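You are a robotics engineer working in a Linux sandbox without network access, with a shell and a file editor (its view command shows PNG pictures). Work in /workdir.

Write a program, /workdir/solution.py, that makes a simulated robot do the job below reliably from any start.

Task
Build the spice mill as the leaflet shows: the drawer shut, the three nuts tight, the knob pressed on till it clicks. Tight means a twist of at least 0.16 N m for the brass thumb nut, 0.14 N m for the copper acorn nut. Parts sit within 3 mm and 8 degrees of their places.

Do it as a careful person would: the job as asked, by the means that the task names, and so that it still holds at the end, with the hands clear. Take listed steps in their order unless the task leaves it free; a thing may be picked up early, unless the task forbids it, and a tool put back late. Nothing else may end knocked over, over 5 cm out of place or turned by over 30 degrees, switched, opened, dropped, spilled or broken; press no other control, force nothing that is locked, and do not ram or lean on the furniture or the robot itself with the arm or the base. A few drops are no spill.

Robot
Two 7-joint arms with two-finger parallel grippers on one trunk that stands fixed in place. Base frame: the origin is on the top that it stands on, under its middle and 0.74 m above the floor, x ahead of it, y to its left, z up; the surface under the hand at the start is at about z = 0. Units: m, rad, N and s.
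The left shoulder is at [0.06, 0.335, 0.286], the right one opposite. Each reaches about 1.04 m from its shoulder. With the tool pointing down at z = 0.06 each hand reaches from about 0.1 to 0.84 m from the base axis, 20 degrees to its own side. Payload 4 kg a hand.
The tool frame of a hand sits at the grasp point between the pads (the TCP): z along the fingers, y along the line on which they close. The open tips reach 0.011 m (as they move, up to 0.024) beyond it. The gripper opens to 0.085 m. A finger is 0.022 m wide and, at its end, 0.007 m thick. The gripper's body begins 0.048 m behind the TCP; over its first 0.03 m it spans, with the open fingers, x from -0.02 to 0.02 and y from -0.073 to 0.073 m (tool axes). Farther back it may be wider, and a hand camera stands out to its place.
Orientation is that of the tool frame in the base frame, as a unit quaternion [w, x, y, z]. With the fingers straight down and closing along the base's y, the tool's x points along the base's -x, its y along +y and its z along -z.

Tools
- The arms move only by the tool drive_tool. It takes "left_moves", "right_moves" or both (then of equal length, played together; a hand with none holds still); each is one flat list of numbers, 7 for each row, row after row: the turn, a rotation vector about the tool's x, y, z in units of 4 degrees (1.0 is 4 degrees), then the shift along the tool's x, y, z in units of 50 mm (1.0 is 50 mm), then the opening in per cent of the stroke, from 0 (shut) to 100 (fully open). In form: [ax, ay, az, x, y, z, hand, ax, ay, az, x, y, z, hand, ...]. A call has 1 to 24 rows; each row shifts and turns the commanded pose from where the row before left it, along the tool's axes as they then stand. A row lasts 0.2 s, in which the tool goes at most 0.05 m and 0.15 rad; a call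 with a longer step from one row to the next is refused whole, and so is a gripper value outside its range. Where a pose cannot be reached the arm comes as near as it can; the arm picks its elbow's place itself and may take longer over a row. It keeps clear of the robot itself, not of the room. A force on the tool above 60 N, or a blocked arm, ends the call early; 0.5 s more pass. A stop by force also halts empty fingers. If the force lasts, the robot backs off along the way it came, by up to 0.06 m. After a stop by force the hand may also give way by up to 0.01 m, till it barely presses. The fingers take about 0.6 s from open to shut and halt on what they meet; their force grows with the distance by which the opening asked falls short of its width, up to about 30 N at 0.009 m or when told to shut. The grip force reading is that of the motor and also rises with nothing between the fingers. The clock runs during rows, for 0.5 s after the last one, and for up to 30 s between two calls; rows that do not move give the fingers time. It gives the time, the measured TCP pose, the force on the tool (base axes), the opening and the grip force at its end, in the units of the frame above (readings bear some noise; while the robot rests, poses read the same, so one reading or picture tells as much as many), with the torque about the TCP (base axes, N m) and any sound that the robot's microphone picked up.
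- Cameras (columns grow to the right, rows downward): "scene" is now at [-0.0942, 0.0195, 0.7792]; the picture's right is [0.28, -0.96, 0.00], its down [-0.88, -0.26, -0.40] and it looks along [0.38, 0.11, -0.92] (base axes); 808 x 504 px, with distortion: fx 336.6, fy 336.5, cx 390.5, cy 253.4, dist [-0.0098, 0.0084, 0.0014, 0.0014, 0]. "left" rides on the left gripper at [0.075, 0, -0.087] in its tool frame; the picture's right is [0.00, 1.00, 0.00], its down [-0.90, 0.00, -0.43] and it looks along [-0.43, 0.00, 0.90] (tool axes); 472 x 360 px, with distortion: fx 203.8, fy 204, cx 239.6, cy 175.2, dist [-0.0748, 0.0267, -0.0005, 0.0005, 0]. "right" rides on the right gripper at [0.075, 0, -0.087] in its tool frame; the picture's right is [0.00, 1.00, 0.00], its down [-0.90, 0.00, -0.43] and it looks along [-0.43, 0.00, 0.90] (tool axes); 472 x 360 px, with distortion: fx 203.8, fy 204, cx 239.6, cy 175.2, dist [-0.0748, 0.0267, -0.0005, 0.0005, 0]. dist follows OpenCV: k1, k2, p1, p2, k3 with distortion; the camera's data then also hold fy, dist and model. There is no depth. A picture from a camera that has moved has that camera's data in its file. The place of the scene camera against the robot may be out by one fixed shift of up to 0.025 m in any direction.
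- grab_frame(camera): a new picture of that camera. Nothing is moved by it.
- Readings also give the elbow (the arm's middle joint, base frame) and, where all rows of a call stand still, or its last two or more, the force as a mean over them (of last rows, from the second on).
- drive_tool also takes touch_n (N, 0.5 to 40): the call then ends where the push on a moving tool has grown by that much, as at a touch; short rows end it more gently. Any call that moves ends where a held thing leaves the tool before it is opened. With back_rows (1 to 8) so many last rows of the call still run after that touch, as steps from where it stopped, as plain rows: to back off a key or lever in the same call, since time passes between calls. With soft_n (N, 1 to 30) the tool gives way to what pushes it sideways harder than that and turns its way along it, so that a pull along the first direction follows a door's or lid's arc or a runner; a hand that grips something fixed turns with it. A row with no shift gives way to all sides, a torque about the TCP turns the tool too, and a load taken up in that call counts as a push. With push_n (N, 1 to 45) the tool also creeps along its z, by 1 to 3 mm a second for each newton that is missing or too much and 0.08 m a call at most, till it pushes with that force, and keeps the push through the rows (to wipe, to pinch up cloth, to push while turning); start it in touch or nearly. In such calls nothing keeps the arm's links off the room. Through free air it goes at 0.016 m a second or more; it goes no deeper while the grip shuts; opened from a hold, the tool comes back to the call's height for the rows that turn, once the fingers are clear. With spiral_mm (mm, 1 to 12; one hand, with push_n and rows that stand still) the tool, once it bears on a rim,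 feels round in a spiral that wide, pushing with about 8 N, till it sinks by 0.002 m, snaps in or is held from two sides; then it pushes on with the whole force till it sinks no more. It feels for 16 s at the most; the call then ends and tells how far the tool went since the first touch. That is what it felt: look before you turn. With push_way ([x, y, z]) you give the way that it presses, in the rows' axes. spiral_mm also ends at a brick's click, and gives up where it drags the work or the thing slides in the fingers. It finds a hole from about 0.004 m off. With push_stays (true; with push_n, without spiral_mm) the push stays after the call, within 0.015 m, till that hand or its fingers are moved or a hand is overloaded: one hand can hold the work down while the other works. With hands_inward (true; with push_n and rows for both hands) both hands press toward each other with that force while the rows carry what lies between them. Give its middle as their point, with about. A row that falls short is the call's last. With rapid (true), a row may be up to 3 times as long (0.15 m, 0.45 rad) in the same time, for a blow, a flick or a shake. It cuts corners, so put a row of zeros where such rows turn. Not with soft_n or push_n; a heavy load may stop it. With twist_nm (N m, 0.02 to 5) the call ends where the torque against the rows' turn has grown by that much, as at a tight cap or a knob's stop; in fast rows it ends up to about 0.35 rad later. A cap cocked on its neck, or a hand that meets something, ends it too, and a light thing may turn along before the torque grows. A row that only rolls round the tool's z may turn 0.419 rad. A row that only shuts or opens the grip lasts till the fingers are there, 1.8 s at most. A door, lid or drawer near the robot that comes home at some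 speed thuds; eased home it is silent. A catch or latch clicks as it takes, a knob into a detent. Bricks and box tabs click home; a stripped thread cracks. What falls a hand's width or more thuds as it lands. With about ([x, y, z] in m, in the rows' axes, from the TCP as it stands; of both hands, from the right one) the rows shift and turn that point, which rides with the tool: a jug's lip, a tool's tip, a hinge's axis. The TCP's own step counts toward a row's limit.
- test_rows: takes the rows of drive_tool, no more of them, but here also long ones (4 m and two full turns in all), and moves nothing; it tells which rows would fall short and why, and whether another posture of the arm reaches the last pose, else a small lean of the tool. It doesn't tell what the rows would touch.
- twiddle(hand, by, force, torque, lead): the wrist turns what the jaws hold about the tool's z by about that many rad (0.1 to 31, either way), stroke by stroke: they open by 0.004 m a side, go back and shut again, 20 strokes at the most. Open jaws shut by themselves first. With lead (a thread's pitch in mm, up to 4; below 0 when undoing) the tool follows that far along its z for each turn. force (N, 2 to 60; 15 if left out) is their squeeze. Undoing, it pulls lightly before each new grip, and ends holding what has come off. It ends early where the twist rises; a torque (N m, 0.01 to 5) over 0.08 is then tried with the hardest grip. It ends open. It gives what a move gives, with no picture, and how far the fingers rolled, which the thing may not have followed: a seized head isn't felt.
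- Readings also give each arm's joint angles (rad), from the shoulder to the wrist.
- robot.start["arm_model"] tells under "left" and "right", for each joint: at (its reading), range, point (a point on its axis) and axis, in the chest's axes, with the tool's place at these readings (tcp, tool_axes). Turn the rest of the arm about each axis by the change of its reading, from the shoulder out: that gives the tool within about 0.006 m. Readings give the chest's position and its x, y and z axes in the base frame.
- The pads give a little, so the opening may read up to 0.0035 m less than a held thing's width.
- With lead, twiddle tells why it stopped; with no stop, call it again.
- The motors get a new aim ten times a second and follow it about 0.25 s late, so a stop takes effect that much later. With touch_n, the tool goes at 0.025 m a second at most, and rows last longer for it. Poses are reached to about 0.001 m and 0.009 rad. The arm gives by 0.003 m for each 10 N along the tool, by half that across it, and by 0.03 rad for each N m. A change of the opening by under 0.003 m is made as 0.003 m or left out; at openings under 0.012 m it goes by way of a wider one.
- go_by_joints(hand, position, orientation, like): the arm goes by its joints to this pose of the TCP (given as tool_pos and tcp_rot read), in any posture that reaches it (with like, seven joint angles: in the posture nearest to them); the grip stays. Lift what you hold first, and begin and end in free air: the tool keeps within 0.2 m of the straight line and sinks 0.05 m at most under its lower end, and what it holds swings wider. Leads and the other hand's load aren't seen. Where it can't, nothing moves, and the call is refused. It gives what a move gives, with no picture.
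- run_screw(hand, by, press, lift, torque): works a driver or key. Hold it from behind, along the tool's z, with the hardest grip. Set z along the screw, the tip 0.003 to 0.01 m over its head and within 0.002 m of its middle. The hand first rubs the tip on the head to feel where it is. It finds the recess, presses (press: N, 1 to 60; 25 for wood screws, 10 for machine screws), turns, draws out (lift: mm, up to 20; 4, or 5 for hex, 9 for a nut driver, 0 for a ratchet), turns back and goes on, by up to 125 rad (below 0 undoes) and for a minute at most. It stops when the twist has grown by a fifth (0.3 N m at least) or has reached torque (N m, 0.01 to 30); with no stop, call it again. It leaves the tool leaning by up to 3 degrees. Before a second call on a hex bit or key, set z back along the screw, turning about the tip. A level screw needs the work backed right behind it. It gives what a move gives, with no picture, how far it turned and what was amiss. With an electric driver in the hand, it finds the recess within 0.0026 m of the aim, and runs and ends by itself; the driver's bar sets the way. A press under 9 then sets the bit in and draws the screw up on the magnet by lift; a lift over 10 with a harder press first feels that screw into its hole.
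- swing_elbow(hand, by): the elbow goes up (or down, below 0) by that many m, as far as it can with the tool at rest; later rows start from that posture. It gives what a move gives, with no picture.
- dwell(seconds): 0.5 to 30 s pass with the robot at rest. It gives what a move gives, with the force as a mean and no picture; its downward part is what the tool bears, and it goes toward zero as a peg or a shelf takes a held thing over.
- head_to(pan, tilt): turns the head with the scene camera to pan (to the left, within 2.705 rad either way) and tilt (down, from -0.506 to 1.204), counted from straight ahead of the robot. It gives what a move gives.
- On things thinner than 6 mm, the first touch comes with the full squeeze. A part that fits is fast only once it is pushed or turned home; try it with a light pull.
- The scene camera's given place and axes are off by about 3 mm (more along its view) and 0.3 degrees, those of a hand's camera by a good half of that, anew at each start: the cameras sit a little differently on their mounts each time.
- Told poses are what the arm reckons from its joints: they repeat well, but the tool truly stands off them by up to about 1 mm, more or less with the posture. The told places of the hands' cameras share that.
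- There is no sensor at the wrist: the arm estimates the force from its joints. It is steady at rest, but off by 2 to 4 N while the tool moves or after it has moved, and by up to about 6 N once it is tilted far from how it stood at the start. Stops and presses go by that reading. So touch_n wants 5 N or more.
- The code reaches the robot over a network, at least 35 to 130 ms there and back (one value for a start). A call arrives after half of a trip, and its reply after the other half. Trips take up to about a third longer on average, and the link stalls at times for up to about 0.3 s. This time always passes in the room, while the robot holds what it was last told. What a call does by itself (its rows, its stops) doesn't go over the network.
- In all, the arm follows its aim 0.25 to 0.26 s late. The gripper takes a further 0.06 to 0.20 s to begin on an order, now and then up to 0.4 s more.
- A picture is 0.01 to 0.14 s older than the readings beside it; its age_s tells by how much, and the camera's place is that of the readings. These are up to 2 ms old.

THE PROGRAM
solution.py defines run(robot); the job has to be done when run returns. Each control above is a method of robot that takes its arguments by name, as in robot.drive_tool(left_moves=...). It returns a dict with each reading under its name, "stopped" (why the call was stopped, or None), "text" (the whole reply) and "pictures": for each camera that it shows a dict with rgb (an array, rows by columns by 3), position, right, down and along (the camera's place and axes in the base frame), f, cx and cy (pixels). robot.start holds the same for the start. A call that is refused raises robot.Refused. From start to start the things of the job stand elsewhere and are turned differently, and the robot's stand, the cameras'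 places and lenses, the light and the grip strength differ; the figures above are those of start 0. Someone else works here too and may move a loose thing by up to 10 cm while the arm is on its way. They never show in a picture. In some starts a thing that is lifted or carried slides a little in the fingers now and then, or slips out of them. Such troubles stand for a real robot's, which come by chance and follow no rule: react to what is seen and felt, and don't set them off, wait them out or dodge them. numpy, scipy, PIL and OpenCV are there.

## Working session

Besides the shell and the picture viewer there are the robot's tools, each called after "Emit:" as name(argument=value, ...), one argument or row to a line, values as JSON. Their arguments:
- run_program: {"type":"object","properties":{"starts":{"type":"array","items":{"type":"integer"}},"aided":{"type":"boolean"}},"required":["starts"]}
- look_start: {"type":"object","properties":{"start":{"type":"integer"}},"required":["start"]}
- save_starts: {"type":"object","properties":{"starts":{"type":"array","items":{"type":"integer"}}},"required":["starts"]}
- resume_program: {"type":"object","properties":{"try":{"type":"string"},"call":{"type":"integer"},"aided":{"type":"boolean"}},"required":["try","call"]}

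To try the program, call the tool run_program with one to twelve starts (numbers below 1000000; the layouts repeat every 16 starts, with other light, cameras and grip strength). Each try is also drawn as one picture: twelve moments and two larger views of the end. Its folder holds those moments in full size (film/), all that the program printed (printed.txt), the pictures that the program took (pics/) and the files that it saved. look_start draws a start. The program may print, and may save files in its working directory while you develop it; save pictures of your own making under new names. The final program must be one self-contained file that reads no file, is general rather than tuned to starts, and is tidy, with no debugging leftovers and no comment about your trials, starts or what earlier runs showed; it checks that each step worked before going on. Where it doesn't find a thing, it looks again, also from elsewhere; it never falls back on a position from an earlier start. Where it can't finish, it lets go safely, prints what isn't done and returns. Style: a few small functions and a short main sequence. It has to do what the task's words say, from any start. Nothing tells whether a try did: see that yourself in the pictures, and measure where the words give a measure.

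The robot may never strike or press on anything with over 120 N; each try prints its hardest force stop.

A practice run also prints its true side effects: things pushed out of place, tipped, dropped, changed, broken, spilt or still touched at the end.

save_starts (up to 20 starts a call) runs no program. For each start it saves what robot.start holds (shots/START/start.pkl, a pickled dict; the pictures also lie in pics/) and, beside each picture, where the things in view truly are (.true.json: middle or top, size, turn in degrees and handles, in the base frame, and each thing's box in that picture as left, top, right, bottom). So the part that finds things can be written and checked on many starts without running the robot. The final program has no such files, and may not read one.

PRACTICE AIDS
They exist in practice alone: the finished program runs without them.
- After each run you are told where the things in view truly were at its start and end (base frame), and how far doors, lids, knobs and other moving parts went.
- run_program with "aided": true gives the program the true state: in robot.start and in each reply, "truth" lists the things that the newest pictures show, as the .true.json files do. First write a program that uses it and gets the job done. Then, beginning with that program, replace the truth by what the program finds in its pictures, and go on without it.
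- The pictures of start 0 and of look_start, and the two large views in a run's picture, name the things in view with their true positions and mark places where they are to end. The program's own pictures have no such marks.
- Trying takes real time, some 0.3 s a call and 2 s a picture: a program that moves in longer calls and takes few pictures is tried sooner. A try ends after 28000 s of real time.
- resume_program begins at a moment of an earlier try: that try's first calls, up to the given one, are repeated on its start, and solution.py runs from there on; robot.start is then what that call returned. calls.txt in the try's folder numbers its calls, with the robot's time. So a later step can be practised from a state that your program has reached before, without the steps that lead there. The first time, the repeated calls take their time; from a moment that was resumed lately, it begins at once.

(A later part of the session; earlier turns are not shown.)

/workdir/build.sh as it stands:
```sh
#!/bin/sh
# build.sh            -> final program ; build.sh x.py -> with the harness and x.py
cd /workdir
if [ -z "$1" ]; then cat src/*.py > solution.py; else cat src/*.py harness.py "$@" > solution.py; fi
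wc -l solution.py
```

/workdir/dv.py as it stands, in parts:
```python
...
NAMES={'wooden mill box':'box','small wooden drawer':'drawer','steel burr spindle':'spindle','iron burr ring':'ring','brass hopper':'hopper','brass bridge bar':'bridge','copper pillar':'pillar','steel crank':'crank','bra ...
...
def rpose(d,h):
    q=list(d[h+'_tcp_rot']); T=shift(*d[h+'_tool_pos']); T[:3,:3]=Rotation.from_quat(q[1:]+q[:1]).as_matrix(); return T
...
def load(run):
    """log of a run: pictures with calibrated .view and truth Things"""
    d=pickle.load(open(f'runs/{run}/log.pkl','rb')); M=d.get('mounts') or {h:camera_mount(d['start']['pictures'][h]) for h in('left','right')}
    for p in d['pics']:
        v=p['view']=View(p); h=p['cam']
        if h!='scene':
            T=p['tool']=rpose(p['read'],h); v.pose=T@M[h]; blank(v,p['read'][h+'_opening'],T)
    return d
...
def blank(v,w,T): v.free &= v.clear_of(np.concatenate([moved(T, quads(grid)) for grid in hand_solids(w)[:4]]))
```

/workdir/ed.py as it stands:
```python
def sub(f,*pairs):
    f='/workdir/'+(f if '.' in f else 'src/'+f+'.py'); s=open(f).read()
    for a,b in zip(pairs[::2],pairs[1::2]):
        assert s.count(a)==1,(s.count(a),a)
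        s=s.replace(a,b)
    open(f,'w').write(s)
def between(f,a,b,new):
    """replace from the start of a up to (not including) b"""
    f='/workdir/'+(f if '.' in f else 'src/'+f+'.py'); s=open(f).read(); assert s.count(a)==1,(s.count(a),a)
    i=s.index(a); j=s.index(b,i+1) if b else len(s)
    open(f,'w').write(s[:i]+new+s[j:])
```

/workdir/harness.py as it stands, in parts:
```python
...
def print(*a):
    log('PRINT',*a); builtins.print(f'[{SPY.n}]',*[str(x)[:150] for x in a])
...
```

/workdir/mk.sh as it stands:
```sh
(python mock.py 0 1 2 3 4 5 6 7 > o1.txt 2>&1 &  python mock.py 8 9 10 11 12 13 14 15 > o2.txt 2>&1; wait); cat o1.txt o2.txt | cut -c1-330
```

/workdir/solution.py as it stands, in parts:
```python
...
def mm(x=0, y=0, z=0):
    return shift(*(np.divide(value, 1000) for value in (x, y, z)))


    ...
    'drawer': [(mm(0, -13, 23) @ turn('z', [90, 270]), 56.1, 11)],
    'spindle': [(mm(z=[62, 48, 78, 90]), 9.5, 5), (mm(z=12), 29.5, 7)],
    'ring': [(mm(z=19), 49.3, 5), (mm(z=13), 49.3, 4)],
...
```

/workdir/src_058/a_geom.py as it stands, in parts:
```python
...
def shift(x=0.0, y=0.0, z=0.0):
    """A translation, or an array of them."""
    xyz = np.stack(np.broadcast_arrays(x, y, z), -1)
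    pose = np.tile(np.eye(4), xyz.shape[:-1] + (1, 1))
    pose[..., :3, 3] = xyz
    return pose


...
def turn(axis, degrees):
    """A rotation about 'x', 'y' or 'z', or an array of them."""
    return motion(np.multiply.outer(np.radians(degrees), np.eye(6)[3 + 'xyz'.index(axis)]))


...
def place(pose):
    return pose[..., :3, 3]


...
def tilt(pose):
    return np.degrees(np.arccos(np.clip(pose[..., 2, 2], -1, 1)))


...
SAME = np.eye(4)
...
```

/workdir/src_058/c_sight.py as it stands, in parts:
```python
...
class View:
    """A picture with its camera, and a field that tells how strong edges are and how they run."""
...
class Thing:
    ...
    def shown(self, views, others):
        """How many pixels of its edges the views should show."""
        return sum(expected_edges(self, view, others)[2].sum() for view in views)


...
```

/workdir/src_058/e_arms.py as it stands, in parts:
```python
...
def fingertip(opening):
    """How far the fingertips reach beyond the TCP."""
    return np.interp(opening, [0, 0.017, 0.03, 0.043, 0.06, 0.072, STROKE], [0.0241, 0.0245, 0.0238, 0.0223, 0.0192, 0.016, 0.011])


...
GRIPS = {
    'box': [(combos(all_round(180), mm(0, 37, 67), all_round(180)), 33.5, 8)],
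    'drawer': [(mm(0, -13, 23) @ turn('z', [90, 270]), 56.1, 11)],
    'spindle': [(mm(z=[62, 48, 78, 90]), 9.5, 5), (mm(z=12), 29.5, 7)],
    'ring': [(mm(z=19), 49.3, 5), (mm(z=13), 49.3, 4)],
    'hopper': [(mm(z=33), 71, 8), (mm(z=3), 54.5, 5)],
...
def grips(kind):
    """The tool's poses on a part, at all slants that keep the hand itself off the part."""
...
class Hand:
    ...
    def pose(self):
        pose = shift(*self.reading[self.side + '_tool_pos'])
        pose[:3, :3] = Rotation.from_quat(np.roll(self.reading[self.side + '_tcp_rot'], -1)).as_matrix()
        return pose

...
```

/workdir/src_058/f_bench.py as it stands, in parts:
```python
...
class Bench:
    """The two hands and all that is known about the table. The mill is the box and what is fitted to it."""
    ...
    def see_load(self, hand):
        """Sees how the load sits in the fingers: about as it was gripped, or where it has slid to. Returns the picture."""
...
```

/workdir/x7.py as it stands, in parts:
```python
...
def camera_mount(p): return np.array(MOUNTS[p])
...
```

```bash
cd /workdir && cat > mp.py <<'EOF'
"""mp.py RUN:pic,pic ... -> v1.png"""
import cv2,numpy as np,sys,glob
I=[]
for a in sys.argv[1:]:
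    r,ps=a.split(':')
    for p in ps.split(','):
        im=cv2.imread(glob.glob(f'/workdir/runs/{r}/pics/{int(p):03d}_*.png')[0]); im=np.uint8(255*(im/255)**.75)[20:320,66:406].copy(); cv2.putText(im,r[-3:]+' '+p,(4,16),0,.5,(0,255,255)); I.append(im)
I+=[0*I[0]]*(-len(I)%4)
cv2.imwrite('/workdir/v1.png',np.vstack([np.hstack(I[i:i+4]) for i in range(0,len(I),4)]))
EOF
python mp.py 058_start124:303,312,319,392 058_start131:333,336,342,347 058_start121:415,422,448,508
```

```text
(no output)
```

View /workdir/v1.png

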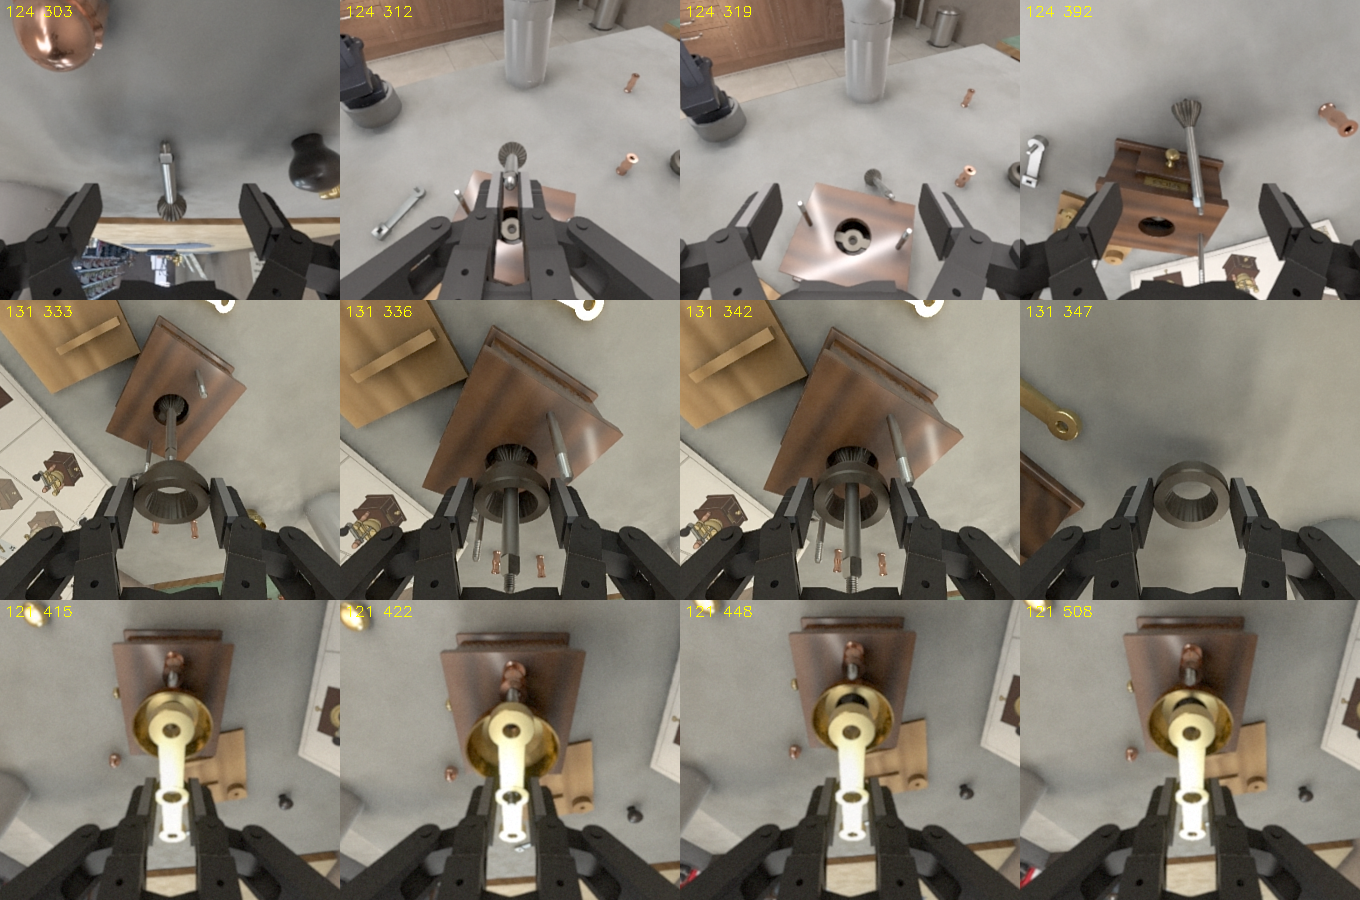

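```bash
cd /workdir && cat > t64.py <<'EOF'
from dv import *
from collections import defaultdict
C=[]
for f in sorted(glob.glob('runs/0[345]*/log.pkl')):
    try: d=pickle.load(open(f,'rb'))
    except Exception: continue
    if 'mounts' not in d: continue
    for i,p in enumerate(d['pics']):
        if p['why'][-1:]==['see_load'] or 'see_load' in p['why']:
            h=p['cam']
            if h in p['loads']:
                k,g=p['loads'][h]; X=rpose(p['read'],h); t=Thing(k,X@g)
                T=min([x for x in p['truth'] or [] if NAMES.get(x['name'])==k],key=lambda x:norm(x['centre']-t.middle),default=None)
                C.append(dict(name=f'{f[5:8]}_{f.split("start")[1].split("/")[0]}p{i}',kind=k,grip=g,X=X,M=d['mounts'][h],w=p['read'][h+'_opening'],T=T,pic={a:p[a] for a in('rgb','right','down','along','position','f','fy','cx','cy','dist')}))
pickle.dump(C,open('loads.pkl','wb')); print(len(C))
EOF
python t64.py; cat > t65.py <<'EOF'
import dv
from dv import *
from multiprocessing import Pool
C=pickle.load(open('loads.pkl','rb')); RR=[]; _fit=dv.fit
def f2(*a,**k): r=_fit(*a,**k); RR.append(r); return r
dv.fit=f2
class H: pass
def mk(o):
    v=View(o['pic']); v.pose=o['X']@o['M']; blank(v,o['w'],o['X'])
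    h=H(); h.load=Thing(o['kind'],SAME); h.look=lambda:v; h.pose=o['X']; h.grip=o['grip']; h.opening=o['w']; return h,v
def one(o):
    h,v=mk(o); RR.clear()
    try: Bench.see_load(None,h)
    except Trouble: print('T',o['name'])
    return o['kind'],RR[-2],RR[-1],o['name'],h.load.shown([v],[])
if __name__=='__main__':
    R=Pool(2).map(one,C,8)
    for k in GRIPS:
        r=sorted(x[1:] for x in R if x[0]==k); print(k,len(r),np.percentile([x[0] for x in r],[10,50]).round(2),*[f'{a:.2f}/{b:.2f}({n},{s:.0f})' for a,b,n,s in r[:4]])
EOF
python t65.py; python mp.py 058_start124:312 058_start121:212 058_start126:373 058_start124:747
```

```text
832
box 42 [0.36 0.39] 0.33/0.32(034_57p19,1338) 0.33/0.33(033_36p23,1239) 0.33/0.35(034_50p14,1239) 0.36/0.38(050_102p43,1202)
drawer 80 [0.28 0.38] 0.06/0.36(033_40p22,742) 0.11/0.43(033_40p27,882) 0.17/0.42(033_40p28,777) 0.19/0.21(034_50p49,967)
spindle 74 [0.25 0.36] 0.22/0.27(034_48p29,143) 0.23/0.26(033_27p21,196) 0.23/0.27(034_59p21,213) 0.24/0.26(046_81p29,89)
ring 106 [0.25 0.36] 0.23/0.23(033_56p68,382) 0.23/0.23(033_56p69,381) 0.23/0.23(034_50p92,371) 0.24/0.24(034_55p42,357)
hopper 58 [0.3  0.38] 0.26/0.35(034_50p108,636) 0.28/0.32(033_46p68,746) 0.28/0.36(046_80p67,495) 0.29/0.34(034_48p53,616)
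pillar 106 [0.22 0.36] 0.14/0.23(034_54p85,112) 0.15/0.17(033_56p83,121) 0.20/0.24(046_82p44,113) 0.20/0.26(033_47p56,137)
bridge 71 [0.27 0.31] 0.22/0.24(034_57p63,539) 0.25/0.27(033_36p57,560) 0.25/0.26(050_107p81,530) 0.26/0.26(050_104p53,537)
thumb nut 110 [0.24 0.36] 0.11/0.21(046_88p71,69) 0.14/0.31(056_111p31,69) 0.16/0.20(052_100p112,70) 0.16/0.21(038_66p116,67)
crank 50 [0.31 0.38] 0.29/0.29(050_104p67,525) 0.29/0.30(046_88p90,538) 0.29/0.30(050_98p103,425) 0.30/0.31(046_81p67,473)
acorn nut 68 [0.21 0.27] 0.15/0.26(046_84p146,64) 0.16/0.28(034_50p138,66) 0.18/0.25(052_101p132,60) 0.19/0.28(046_80p108,68)
knob 67 [0.36 0.5 ] 0.18/0.24(038_64p93,89) 0.27/0.31(046_83p107,114) 0.29/0.29(046_82p77,115) 0.31/0.36(034_55p96,114)
```

View /workdir/v1.png

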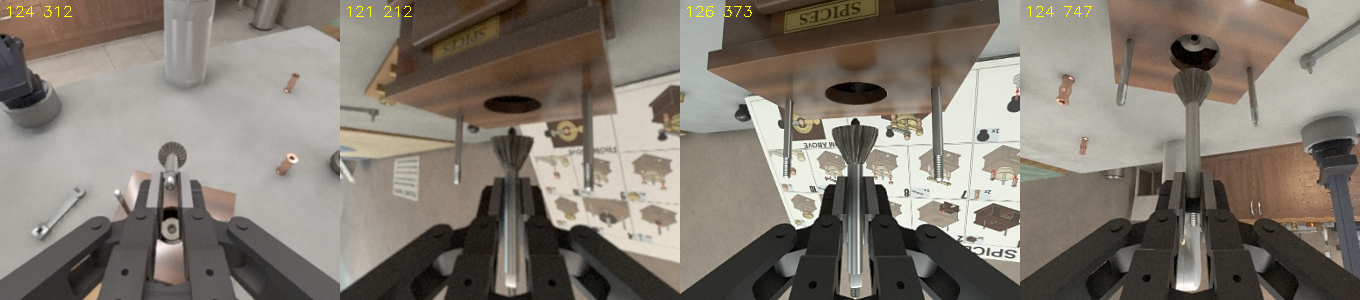

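```bash
cd /workdir && cat > t66.py <<'EOF'
from t65 import *
def tp(R,n):
    f=glob.glob(f'runs/{R}/pics/{n:03d}_[lr]*.json')[0]; h=f.split('_')[-1][:-5]
    def ld(f):
        p=json.load(open(f)); p['rgb']=cv2.imread(f[:-4]+'png')[...,::-1]; return p
    p=ld(f); X=View(p).pose@inv(shift(0.075,0,-0.087)@turn('y',-25.5)@turn('z',90)); return dict(pic=p,X=X,M=camera_mount(ld(f'runs/{R}/pics/000_{h}.json')),name=R)
if __name__=='__main__':
  for R,n in(('058_start124',312),('058_start121',212)):
    o=tp(R,n)
    for g,c in zip(grips('spindle').poses,grips('spindle').costs):
        if tilt(o['X']@inv(g))<5 and c<6: print(round(c,1),place(o['X']@inv(g)),np.round(one(dict(o,kind='spindle',grip=inv(g),w=.0095))[1:3],2))
EOF
python t66.py
```

```text
1.3 [0.3656 0.1179 0.1126] [0.08 0.22]
2.0 [0.3671 0.1171 0.1066] [0.11 0.22]
3.3 [0.3619 0.1201 0.117 ] [0.05 0.21]
1.3 [0.3656 0.1179 0.1266] [0.04 0.21]
2.0 [0.3671 0.1171 0.1206] [0.07 0.22]
3.3 [0.3619 0.1201 0.131 ] [0.04 0.17]
1.3 [0.3656 0.118  0.0966] [0.17 0.23]
2.0 [0.3671 0.1171 0.0906] [0.21 0.22]
3.3 [0.3619 0.1201 0.101 ] [0.1  0.21]
1.3 [0.3656 0.118  0.0846] [0.22 0.21]
2.0 [0.3671 0.1171 0.0786] [0.21 0.19]
3.3 [0.3619 0.1201 0.089 ] [0.18 0.21]
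3.3 [0.3676 0.1167 0.1638] [0.02 0.14]
4.0 [0.3686 0.1162 0.1576] [0.03 0.18]
5.3 [0.3634 0.1192 0.168 ] [0.02 0.1 ]
1.3 [ 0.3993 -0.1187  0.068 ] [0.08 0.4 ]
2.0 [ 0.3978 -0.1179  0.0621] [0.13 0.38]
3.3 [ 0.403  -0.1208  0.0724] [0.08 0.4 ]
1.3 [ 0.3994 -0.1186  0.082 ] [0.29 0.39]
2.0 [ 0.3979 -0.1178  0.0761] [0.11 0.39]
3.3 [ 0.4031 -0.1207  0.0864] [0.37 0.39]
1.3 [ 0.3992 -0.1188  0.052 ] [0.03 0.12]
2.0 [ 0.3977 -0.1179  0.0461] [0.02 0.11]
3.3 [ 0.403  -0.1209  0.0564] [0.08 0.12]
1.3 [ 0.3991 -0.1188  0.04  ] [0.03 0.11]
2.0 [ 0.3976 -0.118   0.0341] [0.02 0.03]
3.3 [ 0.4029 -0.1209  0.0444] [0.03 0.12]
3.3 [ 0.3977 -0.1173  0.1193] [0.01 0.34]
4.0 [ 0.3966 -0.1168  0.113 ] [0.03 0.35]
5.3 [ 0.4019 -0.1197  0.1234] [0.   0.26]
```

```bash
cd /workdir && cat > t67.py <<'EOF'
from t65 import *
from collections import defaultdict
G=grips('spindle'); S=defaultdict(list)
for o in C:
    if o['kind']=='spindle' and o['T']:
        g=inv(o['grip']); z=1000*place(g@shift(z=fingertip(.0095)-.005))[2]; z=min([12,48,62,78,90],key=lambda a:abs(a-z))
        S[z].append(int(round(abs(o['T']['tilt']-tilt(o['X']@o['grip'])))))
for z in sorted(S): print(z,sorted(S[z]))
EOF
python t67.py
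```

```text
12 [0, 0, 0, 2, 5]
48 [0, 0, 0, 0, 0, 0, 0, 0, 0, 0, 0, 0, 0, 0, 0, 0, 0, 0, 0, 0, 0, 0, 1, 1, 1, 1, 1, 1, 1, 1, 1, 1, 1, 1, 1, 1, 2, 2, 2, 2, 2, 2, 2, 2, 3, 3, 3, 3, 4, 5, 6]
62 [0, 0, 0, 0, 1, 1, 1, 1, 1, 1, 1, 1, 2, 3]
78 [1, 2, 2]
90 [1]
```

```bash
cd /workdir && python - <<'EOF'
from ed import *
sub('e_arms',"[(mm(z=[62, 48, 78, 90]), 9.5, 5), (mm(z=12), 29.5, 7)]","[(mm(z=[62, 48]), 9.5, 5), (mm(z=12), 29.5, 7), (mm(z=78), 9.5, 5), (mm(z=90), 9.5, 5)]")
EOF
sh mk.sh | sed 's/ pill:[^ ]*//g' | cut -c1-210; ./build.sh; cp solution.py final_061.py; rm -rf src_061; cp -r src src_061; python -c "import solution"; awk 'length>150' solution.py
```

```text
0 15: box:r0 draw:r7/15° draw:l1 spin:l16/9° spin:l7/37° ring:l7/30° hopp:l4/15° brid:r3/15° thum:r9/15° thum:r2 thum:l2 cran:l1 acor:r8 acor:l3 knob:r0 sim 1524 cpu 44
1 15: hopp:l0 box:l0 draw:r2 spin:l6/25° ring:l7/30° hopp:l3 brid:r3/15° thum:r2 thum:l2 cran:r9 cran:r1 acor:r12/30° acor:r3 knob:l0 sim 1424 cpu 35
2 15: box:r0 draw:l2 spin:l17/16° spin:r7/37° ring:r7/30° hopp:l4/15° brid:r3/15° thum:r2 thum:l2 cran:l1 acor:r3 knob:l0 sim 1422 cpu 36
3 15: spin:l4/17° ring:r0 brid:r0 box:r0 draw:r1 spin:r12/17° ring:l7/30° hopp:r3 brid:r3 thum:l2 thum:l2 cran:r1 acor:r3 knob:l8/15° knob:l0 sim 1558 cpu 40
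4 15: spin:r4/21° acor:r0 box:l0 draw:r1 spin:r10/54° ring:r7/30° hopp:l3 brid:r3/15° thum:l2 thum:r2 cran:l1 acor:l3 knob:l0 sim 1434 cpu 38
5 15: box:r0 draw:l2 spin:l18/8° spin:r7/37° ring:l7/30° hopp:r3 brid:l3/15° thum:l2 thum:r2 cran:l1 acor:l8 acor:r3 knob:r0 sim 1416 cpu 40
6 15: spin:r3/2° brid:r1 box:l0 draw:l1 spin:r9/54° ring:r7/30° hopp:l3 brid:r3 thum:r3 thum:r2 cran:l1 acor:r3 knob:l0 sim 1461 cpu 36
7 15: spin:l3/7° brid:r0 cran:r0 box:r0 draw:l1 spin:l12/17° ring:l7/30° hopp:l4 brid:r3 thum:l3 thum:r2 cran:r1 acor:r3 knob:l0 sim 1433 cpu 37
8 15: box:r2/15° draw:l8/15° draw:r1 spin:r8/22° ring:l7/30° hopp:l3 brid:r3/15° thum:r3 thum:l2 cran:r1 acor:l3 knob:r1 sim 1474 cpu 31
9 15: thum:r0 box:r0 draw:l1 spin:r11/23° ring:r7/30° hopp:r3 brid:r3/15° thum:r3 thum:r2 cran:r1 acor:l8 acor:r3 knob:r0 sim 1345 cpu 33
10 15: hopp:r0 draw:l2 spin:l7/52° ring:l7/30° hopp:r3 brid:r3/15° thum:l2 thum:r9/15° thum:l3 cran:r1 acor:r3 knob:l0 sim 1466 cpu 32
11 15: draw:r1 spin:r7/35° ring:r5/30° hopp:r2/15° brid:l3/15° thum:l13/45° thum:l2 thum:r8/15° thum:l2 cran:r1 acor:l3 knob:r1 sim 1399 cpu 35
12 15: spin:l3/6° thum:r0 box:l0 draw:r7/15° draw:r1 spin:r8/37° ring:l7/30° hopp:l3 brid:l3/15° thum:r2 thum:l2 cran:r0 acor:l8 acor:r3 knob:l0 sim 1597 cpu 41
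13 15: draw:r0 box:r0 draw:r1 spin:r7/30° ring:l7/30° hopp:l3 brid:l3/15° thum:r2 thum:l2 cran:r2 acor:l8 acor:r3 knob:l0 sim 1502 cpu 34
14 15: spin:r4/30° box:r0 draw:r2 spin:r7/37° ring:l7/30° hopp:r3 brid:l4/15° thum:r2 thum:l2 cran:r1 acor:r9/15° acor:r3 knob:r7/15° knob:r0 sim 1442 cpu 42
15 15: cran:l0 box:r0 draw:l2 spin:r10/54° ring:l7/30° hopp:l5/15° brid:r3/15° thum:r2 thum:l2 cran:l1 acor:r3 knob:l7/15° knob:r0 sim 1551 cpu 31
1720 solution.py
```

Emit:
run_program(
  starts=[132,133,134,135,136,137,138,139,140,141,142,147],
)

```text
start 132: the program ran to its end; ended at 1709 s after 834 calls; force stops 0; side effects: none; picture: runs/061_start132/film.png
truly, at the start (base frame, m): wooden mill box middle [0.213, -0.017, 0.064], turned -168.0 degrees; small wooden drawer middle [0.371, 0.27, 0.02], turned -76.0 degrees; steel burr spindle middle [0.297, 0.019, 0.047], turned -127.0 degrees; iron burr ring middle [0.167, 0.311, 0.011], turned 100.0 degrees; brass hopper middle [0.394, 0.437, 0.019], turned -4.0 degrees; brass bridge bar middle [0.36, -0.202, 0.022], turned -92.0 degrees; copper pillar middle [0.474, 0.183, 0.02], turned -101.0 degrees; copper pillar middle [0.247, 0.117, 0.02], turned 68.0 degrees; steel crank middle [0.489, -0.01, 0.012], turned 41.0 degrees; brass thumb nut middle [0.263, -0.289, 0.008], turned 109.0 degrees; brass thumb nut middle [0.348, 0.139, 0.008], turned -51.0 degrees; copper acorn nut middle [0.384, 0.024, 0.012], turned -102.0 degrees; black crank knob middle [0.189, -0.21, 0.016], turned -10.0 degrees; leaflet middle [0.662, 0.064, 0.133], turned -97.0 degrees; wooden parts board middle [0.408, -0.216, 0.011], turned -92.0 degrees
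truly, at the end (base frame, m): wooden mill box middle [0.319, -0.001, 0.064], turned 135.0 degrees; small wooden drawer middle [0.332, 0.012, 0.028], turned 135.0 degrees; steel burr spindle middle [0.318, -0.001, 0.103], turned 129.0 degrees; iron burr ring middle [0.319, -0.002, 0.071], turned -131.0 degrees; brass hopper middle [0.319, -0.002, 0.094], turned 33.0 degrees; brass bridge bar middle [0.319, -0.001, 0.117], turned -45.0 degrees; copper pillar middle [0.284, 0.034, 0.092], turned -108.0 degrees; copper pillar middle [0.354, -0.037, 0.092], turned -45.0 degrees; steel crank middle [0.292, 0.026, 0.153], turned 135.0 degrees; brass thumb nut middle [0.354, -0.037, 0.128], turned -167.0 degrees; brass thumb nut middle [0.284, 0.034, 0.128], turned 13.0 degrees; copper acorn nut middle [0.317, 0.0, 0.164], turned -30.0 degrees; black crank knob middle [0.266, 0.051, 0.166], turned 6.0 degrees

start 133: the program ran to its end; ended at 1793 s after 877 calls; force stops 0; side effects: none; picture: runs/061_start133/film.png
truly, at the start (base frame, m): wooden mill box middle [0.413, 0.093, 0.064], turned -151.0 degrees; small wooden drawer middle [0.454, 0.39, 0.02], turned -103.0 degrees; steel burr spindle middle [0.459, -0.185, 0.01], turned -99.0 degrees; iron burr ring middle [0.524, 0.296, 0.011], turned 171.0 degrees; brass hopper middle [0.304, 0.268, 0.019], turned 123.0 degrees; brass bridge bar middle [0.35, -0.093, 0.022], turned -100.0 degrees; copper pillar middle [0.303, 0.153, 0.02], turned -127.0 degrees; copper pillar middle [0.202, 0.162, 0.02], turned -102.0 degrees; steel crank middle [0.264, -0.113, 0.012], turned 13.0 degrees; brass thumb nut middle [0.288, 0.083, 0.008], turned -122.0 degrees; brass thumb nut middle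 [0.17, 0.104, 0.008], turned -87.0 degrees; copper acorn nut middle [0.248, -0.267, 0.012], turned 148.0 degrees; black crank knob middle [0.573, -0.171, 0.016], turned -55.0 degrees; wooden parts board middle [0.395, -0.114, 0.011], turned -100.0 degrees; leaflet middle [0.654, 0.139, 0.133], turned -100.0 degrees
truly, at the end (base frame, m): wooden mill box middle [0.413, 0.063, 0.064], turned 164.0 degrees; steel burr spindle middle [0.412, 0.062, 0.102], turned 159.0 degrees; iron burr ring middle [0.412, 0.063, 0.071], turned -89.0 degrees; brass hopper middle [0.412, 0.063, 0.094], turned 102.0 degrees; brass bridge bar middle [0.412, 0.062, 0.117], turned -16.0 degrees; copper pillar middle [0.364, 0.076, 0.092], turned -32.0 degrees; steel crank middle [0.376, 0.072, 0.154], turned 165.0 degrees; brass thumb nut middle [0.364, 0.076, 0.128], turned -69.0 degrees; brass thumb nut middle [0.461, 0.049, 0.128], turned -65.0 degrees; copper acorn nut middle [0.411, 0.063, 0.164], turned 136.0 degrees; black crank knob middle [0.341, 0.081, 0.167], turned 2.0 degrees

start 134: the program ran to its end; ended at 2051 s after 948 calls; force stops 0; side effects: none; picture: runs/061_start134/film.png
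truly, at the start (base frame, m): wooden mill box middle [0.279, -0.032, 0.064], turned -66.0 degrees; small wooden drawer middle [0.325, 0.198, 0.02], turned 150.0 degrees; steel burr spindle middle [0.352, -0.124, 0.013], turned -175.0 degrees; iron burr ring middle [0.141, 0.144, 0.011], turned -145.0 degrees; brass hopper middle [0.435, 0.395, 0.019], turned 148.0 degrees; brass bridge bar middle [0.413, -0.099, 0.022], turned -78.0 degrees; copper pillar middle [0.305, 0.306, 0.02], turned -56.0 degrees; copper pillar middle [0.406, 0.053, 0.02], turned 98.0 degrees; steel crank middle [0.45, 0.124, 0.012], turned -112.0 degrees; brass thumb nut middle [0.66, -0.287, 0.008], turned 36.0 degrees; brass thumb nut middle [0.332, 0.104, 0.008], turned -165.0 degrees; copper acorn nut middle [0.471, -0.264, 0.012], turned 27.0 degrees; black crank knob middle [0.2, -0.259, 0.016], turned 118.0 degrees; leaflet middle [0.615, 0.142, 0.133], turned -81.0 degrees; wooden parts board middle [0.463, -0.101, 0.011], turned -78.0 degrees
truly, at the end (base frame, m): wooden mill box middle [0.3, -0.077, 0.064], turned 13.0 degrees; small wooden drawer middle [0.305, -0.094, 0.028], turned 13.0 degrees; steel burr spindle middle [0.3, -0.077, 0.102], turned 7.0 degrees; iron burr ring middle [0.3, -0.077, 0.071], turned -134.0 degrees; brass hopper middle [0.3, -0.078, 0.094], turned 90.0 degrees; brass bridge bar middle [0.3, -0.077, 0.117], turned -166.0 degrees; copper pillar middle [0.349, -0.066, 0.092], turned -110.0 degrees; copper pillar middle [0.252, -0.088, 0.092], turned -31.0 degrees; steel crank middle [0.336, -0.069, 0.154], turned 13.0 degrees; brass thumb nut middle [0.252, -0.089, 0.128], turned 126.0 degrees; brass thumb nut middle [0.349, -0.065, 0.128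], turned -127.0 degrees; copper acorn nut middle [0.301, -0.077, 0.164], turned -25.0 degrees; black crank knob middle [0.371, -0.06, 0.167], turned 152.0 degrees
burr ring in: the ring is no longer where it was

start 135: the program ran to its end; ended at 1826 s after 902 calls; force stops 0; side effects: none; picture: runs/061_start135/film.png
truly, at the start (base frame, m): wooden mill box middle [0.298, 0.217, 0.064], turned -22.0 degrees; small wooden drawer middle [0.339, 0.361, 0.02], turned 79.0 degrees; steel burr spindle middle [0.4, 0.148, 0.01], turned -89.0 degrees; iron burr ring middle [0.527, 0.256, 0.011], turned -120.0 degrees; brass hopper middle [0.214, 0.548, 0.019], turned -96.0 degrees; brass bridge bar middle [0.385, -0.005, 0.022], turned -97.0 degrees; copper pillar middle [0.494, 0.194, 0.02], turned 51.0 degrees; copper pillar middle [0.53, 0.349, 0.02], turned 179.0 degrees; steel crank middle [0.292, 0.057, 0.012], turned -160.0 degrees; brass thumb nut middle [0.459, 0.253, 0.008], turned 124.0 degrees; brass thumb nut middle [0.221, -0.106, 0.008], turned 164.0 degrees; copper acorn nut middle [0.272, -0.112, 0.012], turned -85.0 degrees; black crank knob middle [0.423, -0.152, 0.016], turned 98.0 degrees; wooden parts board middle [0.432, -0.023, 0.011], turned -97.0 degrees; leaflet middle [0.672, 0.146, 0.133], turned -95.0 degrees
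truly, at the end (base frame, m): wooden mill box middle [0.298, 0.122, 0.064], turned -16.0 degrees; small wooden drawer middle [0.293, 0.105, 0.028], turned -16.0 degrees; steel burr spindle middle [0.299, 0.122, 0.102], turned 66.0 degrees; iron burr ring middle [0.299, 0.122, 0.071], turned 120.0 degrees; brass hopper middle [0.299, 0.122, 0.094], turned 164.0 degrees; brass bridge bar middle [0.298, 0.123, 0.117], turned 163.0 degrees; copper pillar middle [0.25, 0.137, 0.092], turned -14.0 degrees; copper pillar middle [0.347, 0.108, 0.092], turned 139.0 degrees; steel crank middle [0.333, 0.111, 0.154], turned -18.0 degrees; brass thumb nut middle [0.347, 0.108, 0.128], turned 159.0 degrees; brass thumb nut middle [0.251, 0.136, 0.128], turned -90.0 degrees; copper acorn nut middle [0.299, 0.122, 0.164], turned 165.0 degrees; black crank knob middle [0.367, 0.1, 0.167], turned 130.0 degrees

start 136: the program ran to its end; ended at 2606 s after 1229 calls; force stops 0; side effects: none; picture: runs/061_start136/film.png
truly, at the start (base frame, m): wooden mill box middle [0.193, 0.281, 0.064], turned -172.0 degrees; small wooden drawer middle [0.253, 0.461, 0.02], turned 135.0 degrees; steel burr spindle middle [0.218, 0.141, 0.01], turned 34.0 degrees; iron burr ring middle [0.403, 0.481, 0.011], turned -63.0 degrees; brass hopper middle [0.212, 0.668, 0.019], turned -60.0 degrees; brass bridge bar middle [0.337, 0.041, 0.022], turned -84.0 degrees; copper pillar middle [0.359, 0.566, 0.02], turned -166.0 degrees; copper pillar middle [0.422, 0.235, 0.02], turned -144.0 degrees; steel crank middle [0.247, 0.165, 0.012], turned 142.0 degrees; brass thumb nut middle [0.34, 0.268, 0.008], turned 174.0 degrees; brass thumb nut middle [0.388, 0.306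, 0.008], turned 133.0 degrees; copper acorn nut middle [0.187, 0.012, 0.012], turned -75.0 degrees; black crank knob middle [0.083, 0.181, 0.016], turned -41.0 degrees; wooden parts board middle [0.386, 0.034, 0.011], turned -84.0 degrees; leaflet middle [0.589, 0.33, 0.133], turned -82.0 degrees
truly, at the end (base frame, m): wooden mill box middle [0.461, -0.12, 0.064], turned 14.0 degrees; small wooden drawer middle [0.466, -0.137, 0.028], turned 14.0 degrees; steel burr spindle middle [0.461, -0.12, 0.102], turned 98.0 degrees; iron burr ring middle [0.461, -0.119, 0.071], turned -121.0 degrees; brass hopper middle [0.461, -0.119, 0.094], turned -159.0 degrees; brass bridge bar middle [0.461, -0.12, 0.117], turned -166.0 degrees; copper pillar middle [0.412, -0.132, 0.092], turned 163.0 degrees; copper pillar middle [0.509, -0.107, 0.092], turned 175.0 degrees; steel crank middle [0.496, -0.111, 0.154], turned 14.0 degrees; brass thumb nut middle [0.413, -0.132, 0.128], turned -164.0 degrees; brass thumb nut middle [0.509, -0.107, 0.128], turned 159.0 degrees; copper acorn nut middle [0.461, -0.119, 0.164], turned -31.0 degrees; black crank knob middle [0.531, -0.102, 0.167], turned -163.0 degrees
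box stood ready: the box met something as it was set down
box stood ready: the box cannot be gripped where it lies
hopper on: the hopper slipped out of the fingers

start 137: the program ran to its end; ended at 2001 s after 972 calls; force stops 0; side effects: none; picture: runs/061_start137/film.png
truly, at the start (base frame, m): wooden mill box middle [0.391, -0.123, 0.064], turned 33.0 degrees; small wooden drawer middle [0.163, -0.07, 0.02], turned 30.0 degrees; steel burr spindle middle [0.538, -0.366, 0.014], turned -23.0 degrees; iron burr ring middle [0.17, 0.079, 0.011], turned 129.0 degrees; brass hopper middle [0.401, 0.188, 0.019], turned -80.0 degrees; brass bridge bar middle [0.416, -0.288, 0.022], turned -75.0 degrees; copper pillar middle [0.216, 0.296, 0.02], turned 161.0 degrees; copper pillar middle [0.523, -0.148, 0.02], turned 104.0 degrees; steel crank middle [0.446, -0.497, 0.012], turned 34.0 degrees; brass thumb nut middle [0.398, 0.031, 0.008], turned 68.0 degrees; brass thumb nut middle [0.253, -0.039, 0.008], turned 74.0 degrees; copper acorn nut middle [0.304, -0.249, 0.012], turned -165.0 degrees; black crank knob middle [0.635, -0.357, 0.016], turned 89.0 degrees; leaflet middle [0.663, -0.013, 0.133], turned -76.0 degrees; wooden parts board middle [0.466, -0.288, 0.011], turned -75.0 degrees
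truly, at the end (base frame, m): wooden mill box middle [0.396, 0.025, 0.064], turned 30.0 degrees; small wooden drawer middle [0.405, 0.01, 0.028], turned 30.0 degrees; steel burr spindle middle [0.396, 0.026, 0.102], turned 25.0 degrees; iron burr ring middle [0.395, 0.026, 0.071], turned 22.0 degrees; brass hopper middle [0.395, 0.027, 0.094], turned -124.0 degrees; brass bridge bar middle [0.396, 0.026, 0.117], turned 30.0 degrees; copper pillar middle [0.352, 0.0, 0.092], turned 28.0 degrees; copper pillar middle [0.439, 0.051, 0.092], turned 60.0 degrees; steel crank middle [0.428, 0.045, 0.154], turned 31.0 degrees; brass thumb nut middle [0.352, 0.001, 0.128], turned 130.0 degrees; brass thumb nut middle [0.439, 0.05, 0.128], turned 170.0 degrees; copper acorn nut middle [0.397, 0.026, 0.164], turned 89.0 degrees; black crank knob middle [0.459, 0.063, 0.167], turned 59.0 degrees
drawer in and shut: the drawer slipped out of the fingers

start 138: the program ran to its end; ended at 1777 s after 860 calls; force stops 0; side effects: none; picture: runs/061_start138/film.png
truly, at the start (base frame, m): wooden mill box middle [0.328, -0.093, 0.064], turned -175.0 degrees; small wooden drawer middle [0.146, -0.105, 0.02], turned -94.0 degrees; steel burr spindle middle [0.505, -0.503, 0.01], turned -141.0 degrees; iron burr ring middle [0.369, 0.202, 0.011], turned -170.0 degrees; brass hopper middle [0.383, 0.062, 0.019], turned -126.0 degrees; brass bridge bar middle [0.386, -0.338, 0.022], turned -82.0 degrees; copper pillar middle [0.464, -0.055, 0.02], turned -176.0 degrees; copper pillar middle [0.202, 0.095, 0.02], turned -53.0 degrees; steel crank middle [0.487, -0.119, 0.012], turned 160.0 degrees; brass thumb nut middle [0.287, -0.208, 0.008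], turned -37.0 degrees; copper acorn nut middle [0.474, -0.203, 0.012], turned 60.0 degrees; black crank knob middle [0.222, -0.295, 0.016], turned 36.0 degrees; wooden parts board middle [0.436, -0.343, 0.011], turned -81.0 degrees; leaflet middle [0.65, -0.042, 0.133], turned -88.0 degrees
truly, at the end (base frame, m): wooden mill box middle [0.328, -0.1, 0.064], turned -176.0 degrees; small wooden drawer middle [0.327, -0.082, 0.028], turned -176.0 degrees; steel burr spindle middle [0.327, -0.1, 0.102], turned 180.0 degrees; iron burr ring middle [0.328, -0.1, 0.071], turned 54.0 degrees; brass hopper middle [0.329, -0.1, 0.094], turned -125.0 degrees; brass bridge bar middle [0.327, -0.1, 0.117], turned 5.0 degrees; copper pillar middle [0.378, -0.096, 0.092], turned 159.0 degrees; copper pillar middle [0.278, -0.103, 0.092], turned -130.0 degrees; steel crank middle [0.29, -0.104, 0.153], turned -174.0 degrees; brass thumb nut middle [0.278, -0.104, 0.128], turned 38.0 degrees; brass thumb nut middle [0.378, -0.096, 0.128], turned -57.0 degrees; copper acorn nut middle [0.326, -0.1, 0.164], turned 140.0 degrees; black crank knob middle [0.254, -0.107, 0.166], turned 40.0 degrees

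start 139: the program ran to its end; ended at 2496 s after 1446 calls; force stops 0; side effects: none; picture: runs/061_start139/film.png
truly, at the start (base frame, m): wooden mill box middle [0.487, -0.007, 0.064], turned 171.0 degrees; small wooden drawer middle [0.269, -0.109, 0.02], turned 162.0 degrees; steel burr spindle middle [0.653, -0.07, 0.01], turned 94.0 degrees; iron burr ring middle [0.157, 0.086, 0.011], turned -26.0 degrees; brass hopper middle [0.39, 0.222, 0.019], turned 1.0 degrees; brass bridge bar middle [0.63, 0.188, 0.022], turned -11.0 degrees; copper pillar middle [0.411, 0.138, 0.02], turned 99.0 degrees; copper pillar middle [0.25, 0.16, 0.02], turned 75.0 degrees; steel crank middle [0.342, 0.116, 0.012], turned 152.0 degrees; brass thumb nut middle [0.911, 0.04, 0.008], turned 92.0 degrees; brass thumb nut middle [0.759, -0.097, 0.008], turned 60.0 degrees; copper acorn nut middle [0.659, 0.09, 0.012], turned 104.0 degrees; black crank knob middle [0.678, -0.005, 0.016], turned -163.0 degrees; leaflet middle [0.38, 0.4, 0.133], turned 10.0 degrees; wooden parts board middle [0.651, 0.233, 0.011], turned -11.0 degrees
truly, at the end (base frame, m): wooden mill box middle [0.478, -0.055, 0.064], turned 170.0 degrees; small wooden drawer middle [0.481, -0.038, 0.028], turned 170.0 degrees; steel burr spindle middle [0.478, -0.056, 0.102], turned -18.0 degrees; iron burr ring middle [0.478, -0.055, 0.071], turned -122.0 degrees; brass hopper middle [0.478, -0.055, 0.094], turned -22.0 degrees; brass bridge bar middle [0.478, -0.056, 0.117], turned -10.0 degrees; copper pillar middle [0.527, -0.065, 0.092], turned 35.0 degrees; copper pillar middle [0.429, -0.047, 0.092], turned -11.0 degrees; steel crank middle [0.442, -0.049, 0.154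], turned 169.0 degrees; brass thumb nut middle [0.527, -0.065, 0.128], turned 84.0 degrees; brass thumb nut middle [0.429, -0.047, 0.128], turned 139.0 degrees; copper acorn nut middle [0.477, -0.056, 0.164], turned -84.0 degrees; black crank knob middle [0.407, -0.042, 0.167], turned -159.0 degrees
drawer in and shut: the drawer is not in the box
drawer in and shut: the drawer slipped out of the fingers

start 140: the program ran to its end; ended at 2169 s after 1048 calls; force stops 0; side effects: none; picture: runs/061_start140/film.png
truly, at the start (base frame, m): wooden mill box middle [0.419, 0.24, 0.064], turned -1.0 degrees; small wooden drawer middle [0.186, 0.292, 0.02], turned -102.0 degrees; steel burr spindle middle [0.436, 0.129, 0.01], turned -24.0 degrees; iron burr ring middle [0.412, 0.43, 0.011], turned 156.0 degrees; brass hopper middle [0.551, 0.521, 0.019], turned 165.0 degrees; brass bridge bar middle [0.359, -0.071, 0.022], turned -60.0 degrees; copper pillar middle [0.362, 0.331, 0.02], turned -140.0 degrees; copper pillar middle [0.219, 0.509, 0.02], turned -62.0 degrees; steel crank middle [0.249, -0.004, 0.012], turned 116.0 degrees; brass thumb nut middle [0.379, -0.305, 0.008], turned 81.0 degrees; brass thumb nut middle [0.368, 0.107, 0.008], turned 51.0 degrees; copper acorn nut middle [0.213, -0.146, 0.012], turned 21.0 degrees; black crank knob middle [0.317, -0.227, 0.016], turned -63.0 degrees; wooden parts board middle [0.407, -0.057, 0.011], turned -60.0 degrees; leaflet middle [0.66, 0.093, 0.133], turned -91.0 degrees
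truly, at the end (base frame, m): wooden mill box middle [0.334, 0.122, 0.064], turned 164.0 degrees; steel burr spindle middle [0.334, 0.122, 0.102], turned 66.0 degrees; iron burr ring middle [0.334, 0.122, 0.071], turned 113.0 degrees; brass hopper middle [0.334, 0.122, 0.094], turned 135.0 degrees; brass bridge bar middle [0.334, 0.121, 0.117], turned -15.0 degrees; copper pillar middle [0.286, 0.135, 0.092], turned -48.0 degrees; steel crank middle [0.299, 0.133, 0.154], turned 162.0 degrees; brass thumb nut middle [0.382, 0.108, 0.128], turned -152.0 degrees; brass thumb nut middle [0.286, 0.135, 0.128], turned 63.0 degrees; copper acorn nut middle [0.333, 0.122, 0.164], turned 38.0 degrees; black crank knob middle [0.264, 0.144, 0.167], turned -3.0 degrees
box stood ready: the thumb nut is no longer where it was

start 141: the program ran to its end; ended at 2966 s after 1473 calls; force stops 0; side effects: none; picture: runs/061_start141/film.png
truly, at the start (base frame, m): wooden mill box middle [0.447, 0.107, 0.064], turned -90.0 degrees; small wooden drawer middle [0.289, 0.063, 0.02], turned -124.0 degrees; steel burr spindle middle [0.299, -0.251, 0.013], turned 138.0 degrees; iron burr ring middle [0.326, 0.212, 0.011], turned 83.0 degrees; brass hopper middle [0.446, 0.251, 0.019], turned 24.0 degrees; brass bridge bar middle [0.343, -0.166, 0.022], turned -86.0 degrees; copper pillar middle [0.321, -0.026, 0.02], turned -156.0 degrees; copper pillar middle [0.167, 0.102, 0.02], turned 84.0 degrees; steel crank middle [0.563, -0.242, 0.012], turned 13.0 degrees; brass thumb nut middle [0.499, -0.185, 0.008], turned -96.0 degrees; brass thumb nut middle [0.127, 0.036, 0.008], turned -5.0 degrees; copper acorn nut middle [0.181, -0.148, 0.012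], turned -49.0 degrees; black crank knob middle [0.2, -0.207, 0.016], turned 120.0 degrees; leaflet middle [0.632, 0.013, 0.133], turned -87.0 degrees; wooden parts board middle [0.392, -0.176, 0.011], turned -87.0 degrees
truly, at the end (base frame, m): wooden mill box middle [0.42, 0.061, 0.064], turned -121.0 degrees; small wooden drawer middle [0.405, 0.07, 0.028], turned -121.0 degrees; steel burr spindle middle [0.42, 0.06, 0.103], turned -36.0 degrees; iron burr ring middle [0.42, 0.061, 0.071], turned -15.0 degrees; brass hopper middle [0.421, 0.06, 0.094], turned 16.0 degrees; brass bridge bar middle [0.421, 0.06, 0.117], turned 59.0 degrees; copper pillar middle [0.446, 0.104, 0.092], turned -165.0 degrees; copper pillar middle [0.395, 0.019, 0.092], turned 46.0 degrees; steel crank middle [0.402, 0.028, 0.153], turned -120.0 degrees; brass thumb nut middle [0.395, 0.018, 0.128], turned -41.0 degrees; brass thumb nut middle [0.446, 0.104, 0.128], turned 103.0 degrees; copper acorn nut middle [0.42, 0.059, 0.164], turned 32.0 degrees; black crank knob middle [0.383, -0.003, 0.166], turned 162.0 degrees
box stood ready: the box slipped out of the fingers
bridge on: the bridge slipped out of the fingers
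bridge on: the bridge is no longer where it was
bridge on: the bridge is no longer where it was
bridge on: the bridge is no longer where it was
acorn nut on: the acorn nut slipped out of the fingers

start 142: the program ran to its end; ended at 1763 s after 885 calls; force stops 0; side effects: none; picture: runs/061_start142/film.png
truly, at the start (base frame, m): wooden mill box middle [0.298, -0.014, 0.064], turned -104.0 degrees; small wooden drawer middle [0.144, -0.06, 0.02], turned -116.0 degrees; steel burr spindle middle [0.374, -0.014, 0.049], turned -171.0 degrees; iron burr ring middle [0.358, 0.344, 0.011], turned 30.0 degrees; brass hopper middle [0.14, 0.125, 0.019], turned -82.0 degrees; brass bridge bar middle [0.178, -0.264, 0.022], turned -100.0 degrees; copper pillar middle [0.373, 0.144, 0.02], turned 150.0 degrees; copper pillar middle [0.32, -0.135, 0.02], turned 106.0 degrees; steel crank middle [0.239, -0.143, 0.012], turned -75.0 degrees; brass thumb nut middle [0.406, -0.352, 0.008], turned -137.0 degrees; brass thumb nut middle [0.281, 0.092, 0.008], turned -153.0 degrees; copper acorn nut middle [0.309, -0.408, 0.012], turned 167.0 degrees; black crank knob middle [0.503, -0.324, 0.016], turned -18.0 degrees; leaflet middle [0.605, -0.08, 0.133], turned -101.0 degrees; wooden parts board middle [0.223, -0.285, 0.011], turned -100.0 degrees
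truly, at the end (base frame, m): wooden mill box middle [0.398, -0.016, 0.064], turned -105.0 degrees; small wooden drawer middle [0.381, -0.012, 0.028], turned -105.0 degrees; steel burr spindle middle [0.399, -0.017, 0.103], turned 158.0 degrees; iron burr ring middle [0.399, -0.016, 0.071], turned -62.0 degrees; brass hopper middle [0.399, -0.017, 0.094], turned -114.0 degrees; brass bridge bar middle [0.399, -0.017, 0.117], turned 75.0 degrees; copper pillar middle [0.386, -0.064, 0.092], turned 73.0 degrees; copper pillar middle [0.412, 0.032, 0.092], turned -126.0 degrees; steel crank middle [0.389, -0.053, 0.153], turned -106.0 degrees; brass thumb nut middle [0.412, 0.032, 0.128], turned -34.0 degrees; brass thumb nut middle [0.386, -0.065, 0.128], turned -114.0 degrees; copper acorn nut middle [0.398, -0.018, 0.164], turned -20.0 degrees; black crank knob middle [0.379, -0.088, 0.166], turned -159.0 degrees

start 147: the program ran to its end; ended at 2292 s after 1137 calls; force stops 0; side effects: none; picture: runs/061_start147/film.png
truly, at the start (base frame, m): wooden mill box middle [0.433, 0.034, 0.064], turned -177.0 degrees; small wooden drawer middle [0.261, 0.149, 0.02], turned -154.0 degrees; steel burr spindle middle [0.198, -0.02, 0.01], turned 43.0 degrees; iron burr ring middle [0.226, 0.022, 0.011], turned 74.0 degrees; brass hopper middle [0.24, 0.328, 0.019], turned -145.0 degrees; brass bridge bar middle [0.4, -0.144, 0.022], turned -82.0 degrees; copper pillar middle [0.368, 0.323, 0.02], turned 118.0 degrees; copper pillar middle [0.452, 0.279, 0.02], turned -104.0 degrees; steel crank middle [0.414, 0.13, 0.012], turned -168.0 degrees; brass thumb nut middle [0.267, -0.33, 0.008], turned -175.0 degrees; brass thumb nut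 middle [0.216, -0.231, 0.008], turned -13.0 degrees; copper acorn nut middle [0.463, -0.366, 0.012], turned -33.0 degrees; black crank knob middle [0.117, -0.25, 0.016], turned 83.0 degrees; leaflet middle [0.623, 0.029, 0.133], turned -79.0 degrees; wooden parts board middle [0.449, -0.149, 0.011], turned -82.0 degrees
truly, at the end (base frame, m): wooden mill box middle [0.322, -0.018, 0.064], turned -152.0 degrees; small wooden drawer middle [0.313, -0.002, 0.028], turned -152.0 degrees; steel burr spindle middle [0.321, -0.019, 0.102], turned 112.0 degrees; iron burr ring middle [0.322, -0.019, 0.071], turned -51.0 degrees; brass hopper middle [0.322, -0.018, 0.094], turned -167.0 degrees; brass bridge bar middle [0.322, -0.019, 0.117], turned -152.0 degrees; copper pillar middle [0.277, -0.042, 0.092], turned 163.0 degrees; copper pillar middle [0.365, 0.005, 0.092], turned -132.0 degrees; steel crank middle [0.288, -0.036, 0.153], turned -152.0 degrees; brass thumb nut middle [0.278, -0.042, 0.128], turned -107.0 degrees; brass thumb nut middle [0.366, 0.005, 0.128], turned 84.0 degrees; copper acorn nut middle [0.32, -0.019, 0.164], turned 111.0 degrees; black crank knob middle [0.256, -0.053, 0.166], turned -24.0 degrees
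burr ring in: the ring slipped out of the fingers
hopper on: the hopper slipped out of the fingers
```

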